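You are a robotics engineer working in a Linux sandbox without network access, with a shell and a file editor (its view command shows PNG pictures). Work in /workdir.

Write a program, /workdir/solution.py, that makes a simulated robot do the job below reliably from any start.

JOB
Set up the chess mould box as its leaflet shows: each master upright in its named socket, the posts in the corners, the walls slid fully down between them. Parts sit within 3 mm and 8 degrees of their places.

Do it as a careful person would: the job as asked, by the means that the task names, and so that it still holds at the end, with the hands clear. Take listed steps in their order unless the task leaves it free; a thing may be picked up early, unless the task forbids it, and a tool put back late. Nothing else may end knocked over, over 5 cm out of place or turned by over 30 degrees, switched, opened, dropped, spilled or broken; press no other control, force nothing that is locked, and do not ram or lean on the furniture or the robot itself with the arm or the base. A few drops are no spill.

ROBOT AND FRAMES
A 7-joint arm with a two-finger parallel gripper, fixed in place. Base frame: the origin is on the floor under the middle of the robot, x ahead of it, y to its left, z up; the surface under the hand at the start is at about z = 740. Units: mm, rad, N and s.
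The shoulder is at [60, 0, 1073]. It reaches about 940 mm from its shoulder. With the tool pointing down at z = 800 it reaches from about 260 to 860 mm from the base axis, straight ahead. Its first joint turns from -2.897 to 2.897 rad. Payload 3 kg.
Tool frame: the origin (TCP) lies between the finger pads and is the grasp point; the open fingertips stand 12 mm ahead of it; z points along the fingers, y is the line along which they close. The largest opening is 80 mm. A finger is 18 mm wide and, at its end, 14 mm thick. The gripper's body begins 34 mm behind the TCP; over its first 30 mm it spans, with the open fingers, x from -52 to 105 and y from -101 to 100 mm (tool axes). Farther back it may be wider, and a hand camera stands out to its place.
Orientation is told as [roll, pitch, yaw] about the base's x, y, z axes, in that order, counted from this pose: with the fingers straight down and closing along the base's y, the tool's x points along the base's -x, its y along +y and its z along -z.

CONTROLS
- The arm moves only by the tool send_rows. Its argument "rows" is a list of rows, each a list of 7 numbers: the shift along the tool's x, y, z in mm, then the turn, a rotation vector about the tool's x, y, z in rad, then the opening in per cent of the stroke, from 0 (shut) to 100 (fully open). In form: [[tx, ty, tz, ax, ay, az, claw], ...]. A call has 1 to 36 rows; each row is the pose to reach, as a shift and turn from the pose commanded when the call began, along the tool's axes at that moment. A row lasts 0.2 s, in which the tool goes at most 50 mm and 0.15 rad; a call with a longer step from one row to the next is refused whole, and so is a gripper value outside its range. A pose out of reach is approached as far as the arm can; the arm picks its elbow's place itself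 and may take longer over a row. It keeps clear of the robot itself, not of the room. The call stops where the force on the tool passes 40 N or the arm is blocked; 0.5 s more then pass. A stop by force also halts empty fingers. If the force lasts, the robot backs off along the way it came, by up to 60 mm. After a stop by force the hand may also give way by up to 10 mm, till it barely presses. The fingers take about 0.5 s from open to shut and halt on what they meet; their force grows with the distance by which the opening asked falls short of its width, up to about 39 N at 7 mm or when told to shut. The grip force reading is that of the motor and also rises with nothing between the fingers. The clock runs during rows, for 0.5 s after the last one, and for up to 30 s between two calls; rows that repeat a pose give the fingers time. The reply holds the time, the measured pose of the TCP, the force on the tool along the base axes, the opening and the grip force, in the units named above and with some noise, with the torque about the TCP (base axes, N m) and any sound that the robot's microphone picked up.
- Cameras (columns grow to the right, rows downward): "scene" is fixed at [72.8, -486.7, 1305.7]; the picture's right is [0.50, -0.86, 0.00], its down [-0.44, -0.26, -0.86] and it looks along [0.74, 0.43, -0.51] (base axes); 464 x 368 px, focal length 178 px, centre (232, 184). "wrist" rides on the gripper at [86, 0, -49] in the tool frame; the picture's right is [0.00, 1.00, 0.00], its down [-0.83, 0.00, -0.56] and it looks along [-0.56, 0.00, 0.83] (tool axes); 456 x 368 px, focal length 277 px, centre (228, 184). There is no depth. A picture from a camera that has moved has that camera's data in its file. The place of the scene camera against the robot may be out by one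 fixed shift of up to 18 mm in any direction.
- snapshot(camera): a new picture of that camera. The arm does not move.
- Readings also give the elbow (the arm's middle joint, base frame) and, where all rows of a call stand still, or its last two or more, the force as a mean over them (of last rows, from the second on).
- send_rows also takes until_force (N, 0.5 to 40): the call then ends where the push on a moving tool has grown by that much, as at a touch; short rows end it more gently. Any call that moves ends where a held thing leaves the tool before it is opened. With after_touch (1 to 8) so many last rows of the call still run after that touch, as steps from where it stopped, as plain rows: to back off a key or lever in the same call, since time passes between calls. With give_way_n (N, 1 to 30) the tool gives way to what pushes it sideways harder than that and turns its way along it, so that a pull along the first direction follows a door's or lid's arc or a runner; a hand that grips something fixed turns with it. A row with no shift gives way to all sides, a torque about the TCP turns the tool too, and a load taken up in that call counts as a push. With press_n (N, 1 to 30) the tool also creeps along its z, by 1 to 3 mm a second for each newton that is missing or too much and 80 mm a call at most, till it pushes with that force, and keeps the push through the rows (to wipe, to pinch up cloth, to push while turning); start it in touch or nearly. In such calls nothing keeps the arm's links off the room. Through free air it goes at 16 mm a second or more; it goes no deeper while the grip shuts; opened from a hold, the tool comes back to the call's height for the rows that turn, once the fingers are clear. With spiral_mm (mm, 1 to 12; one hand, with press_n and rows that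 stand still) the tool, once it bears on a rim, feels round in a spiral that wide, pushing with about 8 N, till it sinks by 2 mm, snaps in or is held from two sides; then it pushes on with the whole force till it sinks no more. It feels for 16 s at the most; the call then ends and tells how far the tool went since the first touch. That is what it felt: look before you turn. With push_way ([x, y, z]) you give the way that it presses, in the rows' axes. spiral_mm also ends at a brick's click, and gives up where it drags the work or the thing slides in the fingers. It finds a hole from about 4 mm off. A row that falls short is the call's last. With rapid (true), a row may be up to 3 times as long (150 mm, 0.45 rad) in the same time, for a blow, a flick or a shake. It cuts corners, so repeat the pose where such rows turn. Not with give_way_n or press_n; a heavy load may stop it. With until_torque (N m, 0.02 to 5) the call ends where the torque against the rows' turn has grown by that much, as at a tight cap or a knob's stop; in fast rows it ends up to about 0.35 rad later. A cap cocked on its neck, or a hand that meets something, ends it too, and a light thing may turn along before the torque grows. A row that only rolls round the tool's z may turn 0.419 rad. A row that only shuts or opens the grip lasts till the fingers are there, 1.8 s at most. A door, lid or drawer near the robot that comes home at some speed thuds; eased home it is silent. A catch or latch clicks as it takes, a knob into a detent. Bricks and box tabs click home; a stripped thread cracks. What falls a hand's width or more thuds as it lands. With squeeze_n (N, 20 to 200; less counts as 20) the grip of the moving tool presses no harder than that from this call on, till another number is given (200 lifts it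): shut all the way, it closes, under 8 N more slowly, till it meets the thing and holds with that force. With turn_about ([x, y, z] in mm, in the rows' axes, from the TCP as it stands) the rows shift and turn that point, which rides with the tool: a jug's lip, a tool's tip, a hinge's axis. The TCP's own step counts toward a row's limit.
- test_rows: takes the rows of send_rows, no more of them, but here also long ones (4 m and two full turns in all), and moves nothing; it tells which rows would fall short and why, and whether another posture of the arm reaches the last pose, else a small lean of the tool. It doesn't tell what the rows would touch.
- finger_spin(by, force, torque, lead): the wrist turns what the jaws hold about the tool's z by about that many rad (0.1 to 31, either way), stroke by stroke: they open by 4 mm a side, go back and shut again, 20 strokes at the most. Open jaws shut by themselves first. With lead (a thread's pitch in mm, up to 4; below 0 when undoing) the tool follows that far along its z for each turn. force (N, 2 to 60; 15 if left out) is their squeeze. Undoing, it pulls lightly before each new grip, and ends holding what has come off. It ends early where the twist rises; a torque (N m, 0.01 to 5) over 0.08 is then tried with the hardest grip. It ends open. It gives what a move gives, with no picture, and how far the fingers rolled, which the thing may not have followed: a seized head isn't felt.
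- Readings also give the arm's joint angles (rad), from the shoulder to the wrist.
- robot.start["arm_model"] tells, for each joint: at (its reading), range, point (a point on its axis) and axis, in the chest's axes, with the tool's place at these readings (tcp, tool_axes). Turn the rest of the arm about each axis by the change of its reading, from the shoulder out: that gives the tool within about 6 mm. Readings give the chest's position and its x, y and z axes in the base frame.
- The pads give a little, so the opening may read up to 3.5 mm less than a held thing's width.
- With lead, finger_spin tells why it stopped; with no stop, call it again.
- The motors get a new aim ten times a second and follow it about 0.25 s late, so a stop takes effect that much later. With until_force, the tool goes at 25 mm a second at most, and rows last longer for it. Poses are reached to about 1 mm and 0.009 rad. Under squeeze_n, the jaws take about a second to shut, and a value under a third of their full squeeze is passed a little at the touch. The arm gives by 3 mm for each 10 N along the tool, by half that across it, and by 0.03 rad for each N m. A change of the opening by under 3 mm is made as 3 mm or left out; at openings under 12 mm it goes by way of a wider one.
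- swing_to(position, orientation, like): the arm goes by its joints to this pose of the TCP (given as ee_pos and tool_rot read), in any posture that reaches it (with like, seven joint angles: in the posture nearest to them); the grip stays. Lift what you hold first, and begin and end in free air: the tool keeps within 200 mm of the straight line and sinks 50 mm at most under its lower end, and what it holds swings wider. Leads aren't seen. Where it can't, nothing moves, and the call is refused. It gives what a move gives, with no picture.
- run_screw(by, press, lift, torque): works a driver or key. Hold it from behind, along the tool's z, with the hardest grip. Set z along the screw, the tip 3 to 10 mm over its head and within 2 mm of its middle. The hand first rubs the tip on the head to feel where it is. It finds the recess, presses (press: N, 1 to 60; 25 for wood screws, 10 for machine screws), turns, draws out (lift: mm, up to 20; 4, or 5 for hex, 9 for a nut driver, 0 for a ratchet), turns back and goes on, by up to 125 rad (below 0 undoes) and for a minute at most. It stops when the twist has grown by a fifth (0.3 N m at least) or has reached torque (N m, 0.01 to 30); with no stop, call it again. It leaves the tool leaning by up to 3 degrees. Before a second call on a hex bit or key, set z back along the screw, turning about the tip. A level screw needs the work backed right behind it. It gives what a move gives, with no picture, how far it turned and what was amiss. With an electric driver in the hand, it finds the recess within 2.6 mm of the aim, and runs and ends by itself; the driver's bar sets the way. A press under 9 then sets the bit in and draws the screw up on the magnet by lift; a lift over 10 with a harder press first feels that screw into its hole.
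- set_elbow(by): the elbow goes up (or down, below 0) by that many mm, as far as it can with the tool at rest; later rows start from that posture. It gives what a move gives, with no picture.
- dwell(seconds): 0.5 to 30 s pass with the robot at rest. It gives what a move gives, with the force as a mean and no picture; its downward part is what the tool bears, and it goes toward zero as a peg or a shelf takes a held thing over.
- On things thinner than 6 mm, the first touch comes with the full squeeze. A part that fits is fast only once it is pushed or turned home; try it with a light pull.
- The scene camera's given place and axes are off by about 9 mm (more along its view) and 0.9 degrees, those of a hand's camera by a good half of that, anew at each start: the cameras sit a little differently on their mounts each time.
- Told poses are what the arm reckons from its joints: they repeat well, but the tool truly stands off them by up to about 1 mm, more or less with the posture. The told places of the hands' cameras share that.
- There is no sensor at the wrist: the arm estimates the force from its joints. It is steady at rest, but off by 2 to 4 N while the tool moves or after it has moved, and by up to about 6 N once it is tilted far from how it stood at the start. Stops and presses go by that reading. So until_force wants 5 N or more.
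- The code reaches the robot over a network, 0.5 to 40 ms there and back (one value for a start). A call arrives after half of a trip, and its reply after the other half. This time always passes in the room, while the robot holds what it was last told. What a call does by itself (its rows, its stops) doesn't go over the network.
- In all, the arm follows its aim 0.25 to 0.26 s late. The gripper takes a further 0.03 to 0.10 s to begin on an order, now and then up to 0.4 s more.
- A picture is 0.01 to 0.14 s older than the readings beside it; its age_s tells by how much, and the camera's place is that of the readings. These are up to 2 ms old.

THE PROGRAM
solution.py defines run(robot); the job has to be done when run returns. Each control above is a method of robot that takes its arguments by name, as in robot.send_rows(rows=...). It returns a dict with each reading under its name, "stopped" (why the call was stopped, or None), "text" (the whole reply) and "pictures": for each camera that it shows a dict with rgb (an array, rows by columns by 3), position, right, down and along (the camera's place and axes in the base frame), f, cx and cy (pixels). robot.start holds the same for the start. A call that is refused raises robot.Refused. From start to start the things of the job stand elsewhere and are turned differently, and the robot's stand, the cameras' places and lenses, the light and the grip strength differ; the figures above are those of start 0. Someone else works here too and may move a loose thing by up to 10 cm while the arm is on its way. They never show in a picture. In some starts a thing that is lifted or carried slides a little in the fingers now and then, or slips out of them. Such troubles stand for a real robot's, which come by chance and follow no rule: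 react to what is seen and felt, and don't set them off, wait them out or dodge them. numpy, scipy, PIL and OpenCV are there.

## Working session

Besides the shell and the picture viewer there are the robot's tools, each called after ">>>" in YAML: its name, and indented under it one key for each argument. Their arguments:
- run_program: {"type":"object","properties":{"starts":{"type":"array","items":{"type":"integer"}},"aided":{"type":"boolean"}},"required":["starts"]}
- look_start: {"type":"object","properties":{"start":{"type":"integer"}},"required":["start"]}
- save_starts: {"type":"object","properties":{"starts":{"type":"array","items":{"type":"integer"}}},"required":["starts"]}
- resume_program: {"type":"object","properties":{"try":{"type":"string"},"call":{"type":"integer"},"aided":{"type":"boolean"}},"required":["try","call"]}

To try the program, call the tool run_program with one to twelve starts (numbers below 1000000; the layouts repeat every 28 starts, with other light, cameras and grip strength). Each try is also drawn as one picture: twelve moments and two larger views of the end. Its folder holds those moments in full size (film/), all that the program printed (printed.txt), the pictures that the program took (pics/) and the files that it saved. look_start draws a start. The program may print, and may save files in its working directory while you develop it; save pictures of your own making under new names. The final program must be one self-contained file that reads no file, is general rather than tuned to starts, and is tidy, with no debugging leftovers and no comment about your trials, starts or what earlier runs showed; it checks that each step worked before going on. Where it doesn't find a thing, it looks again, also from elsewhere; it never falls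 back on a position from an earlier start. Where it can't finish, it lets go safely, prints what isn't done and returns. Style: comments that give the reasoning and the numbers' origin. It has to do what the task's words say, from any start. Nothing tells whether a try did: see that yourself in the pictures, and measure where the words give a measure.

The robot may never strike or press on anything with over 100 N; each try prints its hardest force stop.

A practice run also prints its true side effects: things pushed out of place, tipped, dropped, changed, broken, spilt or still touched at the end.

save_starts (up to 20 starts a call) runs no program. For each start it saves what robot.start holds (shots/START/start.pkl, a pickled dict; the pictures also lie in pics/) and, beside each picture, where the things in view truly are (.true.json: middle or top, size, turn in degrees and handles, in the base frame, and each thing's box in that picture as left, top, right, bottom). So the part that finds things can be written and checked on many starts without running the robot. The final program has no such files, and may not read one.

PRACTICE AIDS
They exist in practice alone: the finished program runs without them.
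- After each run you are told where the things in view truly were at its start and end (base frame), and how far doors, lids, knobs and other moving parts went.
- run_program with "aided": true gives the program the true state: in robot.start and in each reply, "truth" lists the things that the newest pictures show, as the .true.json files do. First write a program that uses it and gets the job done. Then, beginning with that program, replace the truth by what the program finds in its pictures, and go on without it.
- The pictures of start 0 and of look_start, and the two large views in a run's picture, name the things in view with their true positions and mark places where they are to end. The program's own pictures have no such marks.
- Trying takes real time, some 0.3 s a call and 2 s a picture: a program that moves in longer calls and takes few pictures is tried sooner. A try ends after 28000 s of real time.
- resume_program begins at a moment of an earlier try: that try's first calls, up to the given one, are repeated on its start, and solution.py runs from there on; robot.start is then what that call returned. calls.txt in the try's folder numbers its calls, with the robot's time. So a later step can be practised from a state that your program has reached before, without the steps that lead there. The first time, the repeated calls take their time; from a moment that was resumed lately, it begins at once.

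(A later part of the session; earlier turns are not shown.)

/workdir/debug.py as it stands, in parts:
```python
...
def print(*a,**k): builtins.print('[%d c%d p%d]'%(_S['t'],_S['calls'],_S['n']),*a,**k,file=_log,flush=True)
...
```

>>> run_program:
  starts: [135,136,137,138,139,140,141,142,143,144]
  aided: false

```text
start 135: the program ran to its end; ended at 819 s after 556 calls; force stops 0; side effects: none; picture: runs/043_start135/film.png
truly, at the start (base frame, mm): blue bishop master middle [660.0, -10.0, 775.0], turned -90.0 degrees; white king master middle [660.0, 55.0, 782.0], turned -90.0 degrees; red queen master middle [660.0, -75.0, 779.0], turned -90.0 degrees; green rook master middle [585.0, -10.0, 771.0], turned -90.0 degrees; grey pawn master middle [585.0, -75.0, 768.0], turned -90.0 degrees; yellow knight master middle [568.0, 49.0, 774.0], turned 35.0 degrees; slotted corner post middle [745.0, -85.0, 793.0], turned -90.0 degrees; slotted corner post middle [745.0, -30.0, 793.0], turned -90.0 degrees; slotted corner post middle [745.0, 25.0, 793.0], turned -90.0 degrees; slotted corner post middle [745.0, 80.0, 793.0], turned -90.0 degrees; long mould wall middle [660.0, -560.0, 788.0], turned 0.0 degrees; long mould wall middle [660.0, -505.0, 788.0], turned 0.0 degrees; short mould wall middle [660.0, -450.0, 788.0], turned 0.0 degrees; short mould wall middle [660.0, -395.0, 788.0], turned 0.0 degrees
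truly, at the end (base frame, mm): blue bishop master middle [683.0, -189.0, 786.0], turned -102.0 degrees; white king master middle [683.0, -235.0, 793.0], turned -89.0 degrees; red queen master middle [683.0, -281.0, 790.0], turned -94.0 degrees; green rook master middle [639.0, -189.0, 782.0], turned -87.0 degrees; grey pawn master middle [639.0, -235.0, 779.0], turned -93.0 degrees; yellow knight master middle [639.0, -281.0, 785.0], turned -90.0 degrees; slotted corner post middle [715.0, -317.0, 797.0], turned 180.0 degrees; slotted corner post middle [716.0, -153.0, 797.0], turned 0.0 degrees; slotted corner post middle [603.0, -317.0, 797.0], turned -180.0 degrees; slotted corner post middle [604.0, -153.0, 797.0], turned -90.0 degrees; long mould wall middle [604.0, -235.0, 804.0], turned -90.0 degrees; long mould wall middle [716.0, -234.0, 804.0], turned -90.0 degrees; short mould wall middle [660.0, -152.0, 804.0], turned 0.0 degrees; short mould wall middle [660.0, -317.0, 804.0], turned 0.0 degrees; mould base middle [660.0, -235.0, 757.0], turned -90.0 degrees; chess mould parts board middle [685.0, -235.0, 750.0], turned -90.0 degrees
the mould box is set up

start 136: the program ran to its end; ended at 814 s after 548 calls; force stops 0; side effects: none; picture: runs/043_start136/film.png
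truly, at the start (base frame, mm): blue bishop master middle [660.0, 40.0, 775.0], turned -90.0 degrees; white king master middle [675.0, 119.0, 782.0], turned 32.0 degrees; red queen master middle [660.0, -25.0, 779.0], turned -90.0 degrees; green rook master middle [585.0, 40.0, 771.0], turned -90.0 degrees; grey pawn master middle [585.0, -25.0, 768.0], turned -90.0 degrees; yellow knight master middle [582.0, 117.0, 774.0], turned 60.0 degrees; slotted corner post middle [745.0, -35.0, 793.0], turned -90.0 degrees; slotted corner post middle [745.0, 20.0, 793.0], turned -90.0 degrees; slotted corner post middle [745.0, 75.0, 793.0], turned -90.0 degrees; slotted corner post middle [745.0, 130.0, 793.0], turned -90.0 degrees; long mould wall middle [660.0, -510.0, 788.0], turned 0.0 degrees; long mould wall middle [660.0, -455.0, 788.0], turned 0.0 degrees; short mould wall middle [660.0, -400.0, 788.0], turned 0.0 degrees; short mould wall middle [660.0, -345.0, 788.0], turned 0.0 degrees; mould base middle [660.0, -185.0, 757.0], turned -90.0 degrees
truly, at the end (base frame, mm): blue bishop master middle [683.0, -140.0, 786.0], turned -88.0 degrees; white king master middle [683.0, -186.0, 793.0], turned 87.0 degrees; red queen master middle [683.0, -232.0, 790.0], turned -91.0 degrees; green rook master middle [639.0, -140.0, 782.0], turned -91.0 degrees; grey pawn master middle [639.0, -186.0, 779.0], turned -87.0 degrees; yellow knight master middle [639.0, -231.0, 785.0], turned -90.0 degrees; slotted corner post middle [716.0, -268.0, 797.0], turned 180.0 degrees; slotted corner post middle [716.0, -103.0, 797.0], turned 180.0 degrees; slotted corner post middle [604.0, -268.0, 797.0], turned 180.0 degrees; slotted corner post middle [604.0, -103.0, 797.0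], turned -90.0 degrees; long mould wall middle [604.0, -185.0, 804.0], turned -90.0 degrees; long mould wall middle [717.0, -186.0, 804.0], turned -90.0 degrees; short mould wall middle [660.0, -103.0, 804.0], turned 0.0 degrees; short mould wall middle [660.0, -268.0, 804.0], turned 0.0 degrees; mould base middle [660.0, -185.0, 757.0], turned -90.0 degrees; chess mould parts board middle [685.0, -185.0, 750.0], turned -90.0 degrees
the mould box is set up

start 137: the program ran to its end; ended at 825 s after 546 calls; force stops 0; side effects: none; picture: runs/043_start137/film.png
truly, at the start (base frame, mm): blue bishop master middle [660.0, 40.0, 775.0], turned -90.0 degrees; white king master middle [675.0, 111.0, 782.0], turned 81.0 degrees; red queen master middle [660.0, -25.0, 779.0], turned -90.0 degrees; green rook master middle [585.0, 40.0, 771.0], turned -90.0 degrees; grey pawn master middle [585.0, -25.0, 768.0], turned -90.0 degrees; yellow knight master middle [585.0, 105.0, 774.0], turned -90.0 degrees; slotted corner post middle [745.0, -35.0, 793.0], turned -90.0 degrees; slotted corner post middle [745.0, 20.0, 793.0], turned -90.0 degrees; slotted corner post middle [745.0, 75.0, 793.0], turned -90.0 degrees; slotted corner post middle [745.0, 130.0, 793.0], turned -90.0 degrees; long mould wall middle [660.0, -510.0, 788.0], turned 0.0 degrees; long mould wall middle [660.0, -455.0, 788.0], turned 0.0 degrees; short mould wall middle [660.0, -400.0, 788.0], turned 0.0 degrees; short mould wall middle [660.0, -345.0, 788.0], turned 0.0 degrees
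truly, at the end (base frame, mm): blue bishop master middle [683.0, -140.0, 786.0], turned -94.0 degrees; white king master middle [683.0, -186.0, 793.0], turned 89.0 degrees; red queen master middle [683.0, -232.0, 790.0], turned -92.0 degrees; green rook master middle [639.0, -139.0, 782.0], turned -90.0 degrees; grey pawn master middle [639.0, -185.0, 779.0], turned -85.0 degrees; yellow knight master middle [639.0, -232.0, 785.0], turned -90.0 degrees; slotted corner post middle [716.0, -268.0, 797.0], turned 0.0 degrees; slotted corner post middle [716.0, -103.0, 797.0], turned 0.0 degrees; slotted corner post middle [604.0, -267.0, 797.0], turned 0.0 degrees; slotted corner post middle [604.0, -103.0, 797.0], turned -90.0 degrees; long mould wall middle [604.0, -185.0, 804.0], turned -90.0 degrees; long mould wall middle [717.0, -185.0, 804.0], turned -90.0 degrees; short mould wall middle [661.0, -104.0, 804.0], turned 0.0 degrees; short mould wall middle [660.0, -268.0, 804.0], turned 0.0 degrees; mould base middle [660.0, -185.0, 757.0], turned -90.0 degrees; chess mould parts board middle [685.0, -185.0, 750.0], turned -90.0 degrees
the pawn has moved in the fingers
the mould box is set up

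start 138: the program ran to its end; ended at 831 s after 552 calls; force stops 0; side effects: none; picture: runs/043_start138/film.png
truly, at the start (base frame, mm): blue bishop master middle [643.0, -21.0, 775.0], turned -164.0 degrees; white king master middle [660.0, 55.0, 782.0], turned -90.0 degrees; red queen master middle [660.0, -75.0, 779.0], turned -90.0 degrees; green rook master middle [585.0, -10.0, 771.0], turned -90.0 degrees; grey pawn master middle [594.0, -69.0, 768.0], turned 116.0 degrees; yellow knight master middle [585.0, 55.0, 774.0], turned -90.0 degrees; slotted corner post middle [745.0, -85.0, 793.0], turned -90.0 degrees; slotted corner post middle [745.0, -30.0, 793.0], turned -90.0 degrees; slotted corner post middle [745.0, 25.0, 793.0], turned -90.0 degrees; slotted corner post middle [745.0, 80.0, 793.0], turned -90.0 degrees; long mould wall middle [660.0, -560.0, 788.0], turned 0.0 degrees; long mould wall middle [660.0, -505.0, 788.0], turned 0.0 degrees; short mould wall middle [660.0, -450.0, 788.0], turned 0.0 degrees; short mould wall middle [660.0, -395.0, 788.0], turned 0.0 degrees; mould base middle [660.0, -235.0, 757.0], turned -90.0 degrees; chess mould parts board middle [685.0, -235.0, 750.0], turned -90.0 degrees
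truly, at the end (base frame, mm): blue bishop master middle [684.0, -189.0, 786.0], turned -162.0 degrees; white king master middle [684.0, -234.0, 793.0], turned -90.0 degrees; red queen master middle [684.0, -281.0, 790.0], turned -90.0 degrees; green rook master middle [640.0, -189.0, 782.0], turned -87.0 degrees; grey pawn master middle [640.0, -235.0, 779.0], turned 118.0 degrees; yellow knight master middle [640.0, -281.0, 785.0], turned -90.0 degrees; slotted corner post middle [717.0, -316.0, 797.0], turned 180.0 degrees; slotted corner post middle [717.0, -152.0, 797.0], turned 1.0 degrees; slotted corner post middle [604.0, -316.0, 797.0], turned 0.0 degrees; slotted corner post middle [604.0, -153.0, 797.0], turned -90.0 degrees; long mould wall middle [604.0, -235.0, 804.0], turned -90.0 degrees; long mould wall middle [717.0, -234.0, 804.0], turned -90.0 degrees; short mould wall middle [660.0, -153.0, 804.0], turned 0.0 degrees; short mould wall middle [660.0, -317.0, 804.0], turned 0.0 degrees; mould base middle [661.0, -235.0, 757.0], turned -90.0 degrees; chess mould parts board middle [685.0, -235.0, 750.0], turned -90.0 degrees
the mould box is set up

start 139: the program ran to its end; ended at 821 s after 548 calls; force stops 0; side effects: none; picture: runs/043_start139/film.png
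truly, at the start (base frame, mm): blue bishop master middle [490.0, 531.0, 775.0], turned -134.0 degrees; white king master middle [428.0, 576.0, 782.0], turned -45.0 degrees; red queen master middle [520.0, 484.0, 779.0], turned -45.0 degrees; green rook master middle [421.0, 477.0, 771.0], turned -45.0 degrees; grey pawn master middle [467.0, 431.0, 768.0], turned -45.0 degrees; yellow knight master middle [375.0, 523.0, 774.0], turned -45.0 degrees; slotted corner post middle [587.0, 537.0, 793.0], turned -45.0 degrees; slotted corner post middle [548.0, 576.0, 793.0], turned -45.0 degrees; slotted corner post middle [509.0, 615.0, 793.0], turned -45.0 degrees; slotted corner post middle [470.0, 654.0, 793.0], turned -45.0 degrees; long mould wall middle [863.0, 141.0, 788.0], turned 45.0 degrees; long mould wall middle [824.0, 180.0, 788.0], turned 45.0 degrees; short mould wall middle [785.0, 219.0, 788.0], turned 45.0 degrees; short mould wall middle [746.0, 258.0, 788.0], turned 45.0 degrees; mould base middle [633.0, 371.0, 757.0], turned -45.0 degrees; chess mould parts board middle [651.0, 389.0, 750.0], turned -45.0 degrees
truly, at the end (base frame, mm): blue bishop master middle [616.0, 420.0, 786.0], turned -135.0 degrees; white king master middle [649.0, 387.0, 793.0], turned -46.0 degrees; red queen master middle [682.0, 356.0, 790.0], turned -42.0 degrees; green rook master middle [585.0, 389.0, 782.0], turned -45.0 degrees; grey pawn master middle [618.0, 357.0, 779.0], turned -47.0 degrees; yellow knight master middle [651.0, 325.0, 785.0], turned -45.0 degrees; slotted corner post middle [730.0, 353.0, 797.0], turned 45.0 degrees; slotted corner post middle [614.0, 469.0, 797.0], turned -135.0 degrees; slotted corner post middle [651.0, 274.0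, 797.0], turned 45.0 degrees; slotted corner post middle [534.0, 389.0, 797.0], turned -45.0 degrees; long mould wall middle [592.0, 332.0, 804.0], turned -45.0 degrees; long mould wall middle [671.0, 412.0, 804.0], turned -45.0 degrees; short mould wall middle [573.0, 429.0, 804.0], turned 45.0 degrees; short mould wall middle [691.0, 314.0, 804.0], turned 45.0 degrees; mould base middle [633.0, 371.0, 757.0], turned -45.0 degrees; chess mould parts board middle [651.0, 389.0, 750.0], turned -45.0 degrees
the pawn is not between the fingers; looking again
the mould box is set up

start 140: the program ran to its end; ended at 806 s after 539 calls; force stops 0; side effects: none; picture: runs/043_start140/film.png
truly, at the start (base frame, mm): blue bishop master middle [660.0, 90.0, 775.0], turned -90.0 degrees; white king master middle [660.0, 155.0, 782.0], turned -90.0 degrees; red queen master middle [660.0, 25.0, 779.0], turned -90.0 degrees; green rook master middle [602.0, 84.0, 771.0], turned 21.0 degrees; grey pawn master middle [585.0, 25.0, 768.0], turned -90.0 degrees; yellow knight master middle [585.0, 155.0, 774.0], turned -90.0 degrees; slotted corner post middle [745.0, 15.0, 793.0], turned -90.0 degrees; slotted corner post middle [745.0, 70.0, 793.0], turned -90.0 degrees; slotted corner post middle [745.0, 125.0, 793.0], turned -90.0 degrees; slotted corner post middle [745.0, 180.0, 793.0], turned -90.0 degrees; long mould wall middle [660.0, -460.0, 788.0], turned 0.0 degrees; long mould wall middle [660.0, -405.0, 788.0], turned 0.0 degrees; short mould wall middle [660.0, -350.0, 788.0], turned 0.0 degrees; short mould wall middle [660.0, -295.0, 788.0], turned 0.0 degrees
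truly, at the end (base frame, mm): blue bishop master middle [683.0, -89.0, 786.0], turned -92.0 degrees; white king master middle [683.0, -135.0, 793.0], turned -91.0 degrees; red queen master middle [683.0, -181.0, 790.0], turned -90.0 degrees; green rook master middle [639.0, -89.0, 782.0], turned 24.0 degrees; grey pawn master middle [639.0, -135.0, 779.0], turned -93.0 degrees; yellow knight master middle [639.0, -180.0, 785.0], turned -90.0 degrees; slotted corner post middle [716.0, -217.0, 797.0], turned 0.0 degrees; slotted corner post middle [715.0, -53.0, 797.0], turned -179.0 degrees; slotted corner post middle [604.0, -217.0, 797.0], turned 0.0 degrees; slotted corner post middle [603.0, -53.0, 797.0], turned -90.0 degrees; long mould wall middle [603.0, -134.0, 804.0], turned -90.0 degrees; long mould wall middle [716.0, -134.0, 804.0], turned -90.0 degrees; short mould wall middle [660.0, -53.0, 804.0], turned 0.0 degrees; short mould wall middle [659.0, -217.0, 804.0], turned 0.0 degrees; mould base middle [660.0, -135.0, 757.0], turned -90.0 degrees; chess mould parts board middle [685.0, -135.0, 750.0], turned -90.0 degrees
the mould box is set up

start 141: the program ran to its end; ended at 920 s after 614 calls; force stops 0; side effects: none; picture: runs/043_start141/film.png
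truly, at the start (base frame, mm): blue bishop master middle [403.0, 601.0, 775.0], turned -45.0 degrees; white king master middle [357.0, 647.0, 782.0], turned -45.0 degrees; red queen master middle [444.0, 569.0, 779.0], turned 22.0 degrees; green rook master middle [367.0, 548.0, 771.0], turned -178.0 degrees; grey pawn master middle [396.0, 502.0, 768.0], turned -45.0 degrees; yellow knight master middle [317.0, 603.0, 774.0], turned 57.0 degrees; slotted corner post middle [516.0, 608.0, 793.0], turned -45.0 degrees; slotted corner post middle [477.0, 647.0, 793.0], turned -45.0 degrees; slotted corner post middle [438.0, 686.0, 793.0], turned -45.0 degrees; slotted corner post middle [400.0, 725.0, 793.0], turned -45.0 degrees; long mould wall middle [792.0, 212.0, 788.0], turned 45.0 degrees; long mould wall middle [753.0, 251.0, 788.0], turned 45.0 degrees; short mould wall middle [714.0, 290.0, 788.0], turned 45.0 degrees; short mould wall middle [675.0, 329.0, 788.0], turned 45.0 degrees; mould base middle [562.0, 442.0, 757.0], turned -45.0 degrees
truly, at the end (base frame, mm): blue bishop master middle [547.0, 490.0, 786.0], turned -32.0 degrees; white king master middle [579.0, 457.0, 793.0], turned -46.0 degrees; red queen master middle [611.0, 425.0, 790.0], turned 27.0 degrees; green rook master middle [515.0, 459.0, 782.0], turned -177.0 degrees; grey pawn master middle [548.0, 427.0, 779.0], turned -39.0 degrees; yellow knight master middle [580.0, 394.0, 785.0], turned -45.0 degrees; slotted corner post middle [660.0, 422.0, 797.0], turned 45.0 degrees; slotted corner post middle [544.0, 539.0, 797.0], turned 46.0 degrees; slotted corner post middle [581.0, 343.0, 797.0], turned 45.0 degrees; slotted corner post middle [465.0, 459.0, 797.0], turned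 -45.0 degrees; long mould wall middle [523.0, 401.0, 804.0], turned -45.0 degrees; long mould wall middle [602.0, 481.0, 804.0], turned -45.0 degrees; short mould wall middle [505.0, 499.0, 804.0], turned 45.0 degrees; short mould wall middle [621.0, 383.0, 804.0], turned 45.0 degrees; mould base middle [562.0, 441.0, 757.0], turned -45.0 degrees; chess mould parts board middle [580.0, 460.0, 750.0], turned -45.0 degrees
the pawn has moved in the fingers
the pawn does not go in; putting the pawn down
the pawn has moved in the fingers
the long has moved in the fingers
the long has moved in the fingers
the mould box is set up

start 142: the program ran to its end; ended at 1003 s after 676 calls; force stops 0; side effects: none; picture: runs/043_start142/film.png
truly, at the start (base frame, mm): blue bishop master middle [474.0, 530.0, 775.0], turned -45.0 degrees; white king master middle [428.0, 576.0, 782.0], turned -45.0 degrees; red queen master middle [520.0, 484.0, 779.0], turned -45.0 degrees; green rook master middle [421.0, 477.0, 771.0], turned -45.0 degrees; grey pawn master middle [442.0, 435.0, 768.0], turned -175.0 degrees; yellow knight master middle [375.0, 523.0, 774.0], turned -45.0 degrees; slotted corner post middle [587.0, 537.0, 793.0], turned -45.0 degrees; slotted corner post middle [548.0, 576.0, 793.0], turned -45.0 degrees; slotted corner post middle [509.0, 615.0, 793.0], turned -45.0 degrees; slotted corner post middle [470.0, 654.0, 793.0], turned -45.0 degrees; long mould wall middle [863.0, 141.0, 788.0], turned 45.0 degrees; long mould wall middle [824.0, 180.0, 788.0], turned 45.0 degrees; short mould wall middle [785.0, 219.0, 788.0], turned 45.0 degrees; short mould wall middle [746.0, 258.0, 788.0], turned 45.0 degrees; mould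 base middle [633.0, 371.0, 757.0], turned -45.0 degrees; chess mould parts board middle [651.0, 389.0, 750.0], turned -45.0 degrees
truly, at the end (base frame, mm): blue bishop master middle [616.0, 420.0, 786.0], turned -48.0 degrees; white king master middle [649.0, 388.0, 793.0], turned -47.0 degrees; red queen master middle [681.0, 355.0, 790.0], turned -50.0 degrees; green rook master middle [585.0, 389.0, 782.0], turned -48.0 degrees; grey pawn master middle [618.0, 356.0, 779.0], turned -160.0 degrees; yellow knight master middle [650.0, 324.0, 785.0], turned -44.0 degrees; slotted corner post middle [730.0, 353.0, 797.0], turned -45.0 degrees; slotted corner post middle [614.0, 469.0, 797.0], turned -135.0 degrees; slotted corner post middle [651.0, 274.0, 797.0], turned 45.0 degrees; slotted corner post middle [535.0, 390.0, 797.0], turned -45.0 degrees; long mould wall middle [592.0, 332.0, 804.0], turned -45.0 degrees; long mould wall middle [671.0, 412.0, 804.0], turned -45.0 degrees; short mould wall middle [574.0, 430.0, 804.0], turned 45.0 degrees; short mould wall middle [691.0, 314.0, 804.0], turned 45.0 degrees; mould base middle [632.0, 371.0, 757.0], turned -45.0 degrees; chess mould parts board middle [650.0, 389.0, 750.0], turned -45.0 degrees
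the post has moved in the fingers
the post has moved in the fingers
the post does not go in; putting the post down
the post has moved in the fingers
the post has moved in the fingers
the post has moved in the fingers
the long has moved in the fingers
the mould box is set up

start 143: the program ran to its end; ended at 788 s after 531 calls; force stops 0; side effects: none; picture: runs/043_start143/film.png
truly, at the start (base frame, mm): blue bishop master middle [660.0, -10.0, 775.0], turned -90.0 degrees; white king master middle [662.0, 36.0, 782.0], turned -90.0 degrees; red queen master middle [660.0, -75.0, 779.0], turned -90.0 degrees; green rook master middle [585.0, -10.0, 771.0], turned -90.0 degrees; grey pawn master middle [585.0, -75.0, 768.0], turned -90.0 degrees; yellow knight master middle [599.0, 50.0, 774.0], turned -45.0 degrees; slotted corner post middle [745.0, -85.0, 793.0], turned -90.0 degrees; slotted corner post middle [745.0, -30.0, 793.0], turned -90.0 degrees; slotted corner post middle [745.0, 25.0, 793.0], turned -90.0 degrees; slotted corner post middle [745.0, 80.0, 793.0], turned -90.0 degrees; long mould wall middle [660.0, -560.0, 788.0], turned 0.0 degrees; long mould wall middle [660.0, -505.0, 788.0], turned 0.0 degrees; short mould wall middle [660.0, -450.0, 788.0], turned 0.0 degrees; short mould wall middle [660.0, -395.0, 788.0], turned 0.0 degrees
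truly, at the end (base frame, mm): blue bishop master middle [683.0, -189.0, 786.0], turned -94.0 degrees; white king master middle [683.0, -235.0, 793.0], turned -88.0 degrees; red queen master middle [682.0, -282.0, 790.0], turned -92.0 degrees; green rook master middle [639.0, -189.0, 782.0], turned -90.0 degrees; grey pawn master middle [638.0, -235.0, 779.0], turned -90.0 degrees; yellow knight master middle [638.0, -281.0, 785.0], turned -90.0 degrees; slotted corner post middle [715.0, -317.0, 797.0], turned -180.0 degrees; slotted corner post middle [715.0, -153.0, 797.0], turned 180.0 degrees; slotted corner post middle [603.0, -317.0, 797.0], turned 0.0 degrees; slotted corner post middle [603.0, -153.0, 797.0], turned -90.0 degrees; long mould wall middle [603.0, -235.0, 804.0], turned -90.0 degrees; long mould wall middle [715.0, -235.0, 804.0], turned -90.0 degrees; short mould wall middle [660.0, -153.0, 804.0], turned 0.0 degrees; short mould wall middle [659.0, -318.0, 804.0], turned 0.0 degrees; mould base middle [660.0, -235.0, 757.0], turned -90.0 degrees; chess mould parts board middle [685.0, -235.0, 750.0], turned -90.0 degrees
the knight has moved in the fingers
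the knight has moved in the fingers
the mould box is set up

start 144: the program ran to its end; ended at 870 s after 586 calls; force stops 0; side effects: none; picture: runs/043_start144/film.png
truly, at the start (base frame, mm): blue bishop master middle [660.0, -60.0, 775.0], turned -90.0 degrees; white king master middle [660.0, 5.0, 782.0], turned -90.0 degrees; red queen master middle [660.0, -125.0, 779.0], turned -90.0 degrees; green rook master middle [585.0, -60.0, 771.0], turned -90.0 degrees; grey pawn master middle [604.0, -113.0, 768.0], turned 115.0 degrees; yellow knight master middle [585.0, 5.0, 774.0], turned -90.0 degrees; slotted corner post middle [745.0, -135.0, 793.0], turned -90.0 degrees; slotted corner post middle [745.0, -80.0, 793.0], turned -90.0 degrees; slotted corner post middle [745.0, -25.0, 793.0], turned -90.0 degrees; slotted corner post middle [745.0, 30.0, 793.0], turned -90.0 degrees; long mould wall middle [660.0, -610.0, 788.0], turned 0.0 degrees; long mould wall middle [660.0, -555.0, 788.0], turned 0.0 degrees; short mould wall middle [660.0, -500.0, 788.0], turned 0.0 degrees; short mould wall middle [660.0, -445.0, 788.0], turned 0.0 degrees; mould base middle [660.0, -285.0, 757.0], turned -90.0 degrees; chess mould parts board middle [685.0, -285.0, 750.0], turned -90.0 degrees
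truly, at the end (base frame, mm): blue bishop master middle [683.0, -240.0, 786.0], turned -51.0 degrees; white king master middle [684.0, -286.0, 793.0], turned -89.0 degrees; red queen master middle [684.0, -331.0, 790.0], turned -94.0 degrees; green rook master middle [640.0, -240.0, 782.0], turned -87.0 degrees; grey pawn master middle [640.0, -286.0, 779.0], turned 116.0 degrees; yellow knight master middle [640.0, -332.0, 785.0], turned -90.0 degrees; slotted corner post middle [717.0, -367.0, 797.0], turned 0.0 degrees; slotted corner post middle [717.0, -203.0, 797.0], turned 1.0 degrees; slotted corner post middle [604.0, -368.0, 797.0], turned 180.0 degrees; slotted corner post middle [605.0, -203.0, 797.0], turned -91.0 degrees; long mould wall middle [605.0, -285.0, 804.0], turned -90.0 degrees; long mould wall middle [717.0, -285.0, 804.0], turned -90.0 degrees; short mould wall middle [661.0, -204.0, 804.0], turned 0.0 degrees; short mould wall middle [661.0, -368.0, 804.0], turned 0.0 degrees; mould base middle [661.0, -285.0, 757.0], turned -90.0 degrees; chess mould parts board middle [685.0, -285.0, 750.0], turned -90.0 degrees
the knight is not between the fingers; looking again
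the knight has moved in the fingers
the knight has moved in the fingers
the knight has moved in the fingers
the knight has moved in the fingers
the knight has moved in the fingers
the mould box is set up
```

```bash
cd /workdir && cp -r src src_043 && cp solution.py solution_043.py && ls runs/043_start144 && ls runs/043_start144/film && cat src/[1-8]*.py | cmp - solution.py && echo same && for s in 135 136 137 138 139 140 141 142 143 144; do echo "$s: $(grep -ci 'thud\|crack' runs/043_start$s/calls.txt) $(tr '\n' ';' < runs/043_start$s/printed.txt | cut -c1-300)"; done; head -5 runs/043_start144/calls.txt | cut -c1-200
```

```text
calls.txt
film
film.png
pics
printed.txt
solution.py
00_0s.png
01_32s.png
02_62s.png
03_102s.png
04_146s.png
05_187s.png
06_283s.png
07_356s.png
08_495s.png
09_683s.png
10_760s.png
11_870s.png
same
135: 0 the mould box is set up;
136: 0 the mould box is set up;
137: 0 the pawn has moved in the fingers;the mould box is set up;
138: 0 the mould box is set up;
139: 0 the pawn is not between the fingers; looking again;the mould box is set up;
140: 0 the mould box is set up;
141: 0 the pawn has moved in the fingers;the pawn does not go in; putting the pawn down;the pawn has moved in the fingers;the long has moved in the fingers;the long has moved in the fingers;the mould box is set up;
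142: 0 the post has moved in the fingers;the post has moved in the fingers;the post does not go in; putting the post down;the post has moved in the fingers;the post has moved in the fingers;the post has moved in the fingers;the long has moved in the fingers;the mould box is set up;
143: 0 the knight has moved in the fingers;the knight has moved in the fingers;the mould box is set up;
144: 0 the knight is not between the fingers; looking again;the knight has moved in the fingers;the knight has moved in the fingers;the knight has moved in the fingers;the knight has moved in the fingers;the knight has moved in the fingers;the mould box is set up;
1 0.0 s snapshot
2 2.7 s send_rows
3 2.7 s snapshot
4 6.1 s send_rows
5 6.1 s snapshot
```

View /workdir/runs/043_start144/film.png

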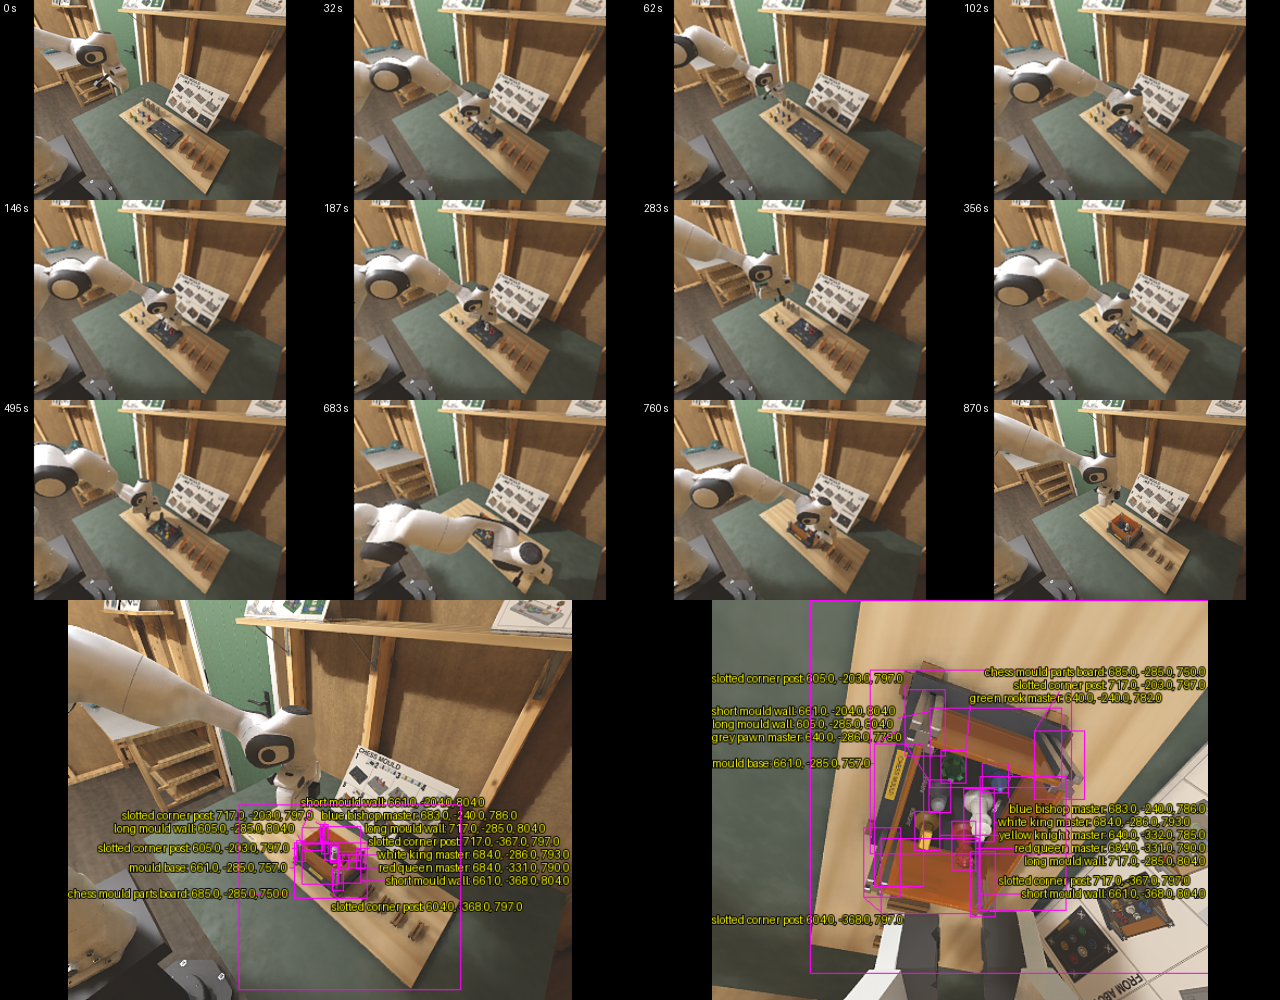

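```bash
cd /workdir && cat > t23.py <<'E'
import numpy as np, glob
from PIL import Image
# order: bishop king queen rook pawn knight | posts x4 | long x2 | short x2 | base ; (x,y,yaw) as reported at the end of run 043
D={135:(0,"683 -189 0;683 -235 -89;683 -281 0;639 -189 0;639 -235 0;639 -281 -90;715 -317 180;716 -153 0;603 -317 -180;604 -153 -90;604 -235 -90;716 -234 -90;660 -152 0;660 -317 0;660 -235 -90"),
136:(0,"683 -140 0;683 -186 87;683 -232 0;639 -140 0;639 -186 0;639 -231 -90;716 -268 180;716 -103 180;604 -268 180;604 -103 -90;604 -185 -90;717 -186 -90;660 -103 0;660 -268 0;660 -185 -90"),
137:(0,"683 -140 0;683 -186 89;683 -232 0;639 -139 0;639 -185 0;639 -232 -90;716 -268 0;716 -103 0;604 -267 0;604 -103 -90;604 -185 -90;717 -185 -90;661 -104 0;660 -268 0;660 -185 -90"),
138:(0,"684 -189 0;684 -234 -90;684 -281 0;640 -189 0;640 -235 0;640 -281 -90;717 -316 180;717 -152 1;604 -316 0;604 -153 -90;604 -235 -90;717 -234 -90;660 -153 0;660 -317 0;661 -235 -90"),
139:(45,"616 420 0;649 387 -46;682 356 0;585 389 0;618 357 0;651 325 -45;730 353 45;614 469 -135;651 274 45;534 389 -45;592 332 -45;671 412 -45;573 429 45;691 314 45;633 371 -45"),
140:(0,"683 -89 0;683 -135 -91;683 -181 0;639 -89 0;639 -135 0;639 -180 -90;716 -217 0;715 -53 -179;604 -217 0;603 -53 -90;603 -134 -90;716 -134 -90;660 -53 0;659 -217 0;660 -135 -90"),
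141:(45,"547 490 0;579 457 -46;611 425 0;515 459 0;548 427 0;580 394 -45;660 422 45;544 539 46;581 343 45;465 459 -45;523 401 -45;602 481 -45;505 499 45;621 383 45;562 441 -45"),
142:(45,"616 420 0;649 388 -47;681 355 0;585 389 0;618 356 0;650 324 -44;730 353 -45;614 469 -135;651 274 45;535 390 -45;592 332 -45;671 412 -45;574 430 45;691 314 45;632 371 -45"),
143:(0,"683 -189 0;683 -235 -88;682 -282 0;639 -189 0;638 -235 0;638 -281 -90;715 -317 -180;715 -153 180;603 -317 0;603 -153 -90;603 -235 -90;715 -235 -90;660 -153 0;659 -318 0;660 -235 -90"),
144:(0,"683 -240 0;684 -286 -89;684 -331 0;640 -240 0;640 -286 0;640 -332 -90;717 -367 0;717 -203 1;604 -368 180;605 -203 -91;605 -285 -90;717 -285 -90;661 -204 0;661 -368 0;661 -285 -90")}
G=np.array([(23,46),(23,0),(23,-46),(-21,46),(-21,0),(-21,-46),(56,-82),(56,82),(-56,-82),(-56,82),(-56,0),(56,0),(0,82),(0,-82)])
per=[0,180,0,0,0,360,90,90,90,90,180,180,180,180]; want=[0,-90,0,0,0,-90,0,0,0,0,-90,-90,0,0]
for s,(psi,t) in D.items():
    A=np.array([r.split() for r in t.split(';')],float); c,n=np.cos(np.radians(psi)),np.sin(np.radians(psi))
    P=(A[:-1,:2]-A[-1,:2])@np.array([[c,-n],[n,c]])
    print(s,'worst mm %.1f'%np.linalg.norm(P-G,axis=1).max(),'worst turn',max(abs((a-psi-w+p/2)%p-p/2) for a,w,p in zip(A[:,2],want,per) if p))
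ims=[np.array(Image.open(sorted(glob.glob(f'runs/043_start{s}/pics/*wrist.png'))[-3]).convert('RGB'))[::-1,::-1][60:330,90:370] for s in D]
Image.fromarray(np.vstack([np.hstack(ims[:5]),np.hstack(ims[5:])])).save('v/a.png')
print([len(glob.glob(f'runs/043_start{s}/pics/*wrist.png')) for s in D])
E
python3 t23.py
```

```text
135 worst mm 1.0 worst turn 1.0
136 worst mm 1.4 worst turn 3.0
137 worst mm 1.4 worst turn 1.0
138 worst mm 1.4 worst turn 1.0
139 worst mm 2.1 worst turn 1.0
140 worst mm 1.4 worst turn 1.0
141 worst mm 1.3 worst turn 1.0
142 worst mm 1.5 worst turn 2.0
143 worst mm 1.4 worst turn 2.0
144 worst mm 1.4 worst turn 1.0
[207, 201, 204, 205, 206, 200, 229, 252, 198, 220]
```

View /workdir/v/a.png

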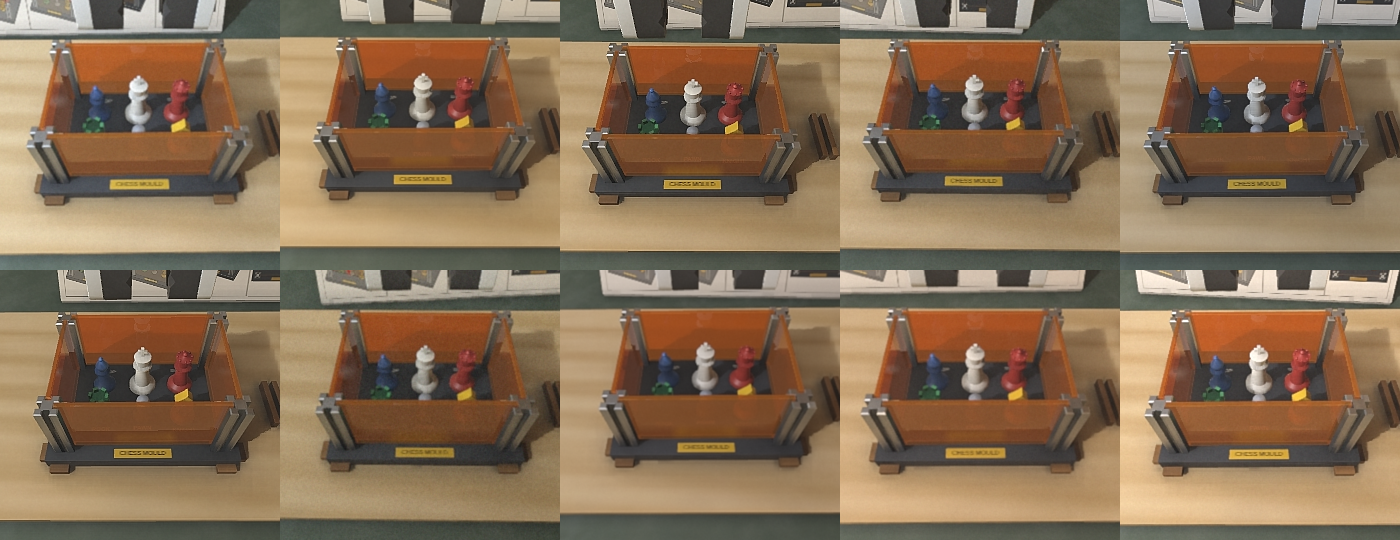

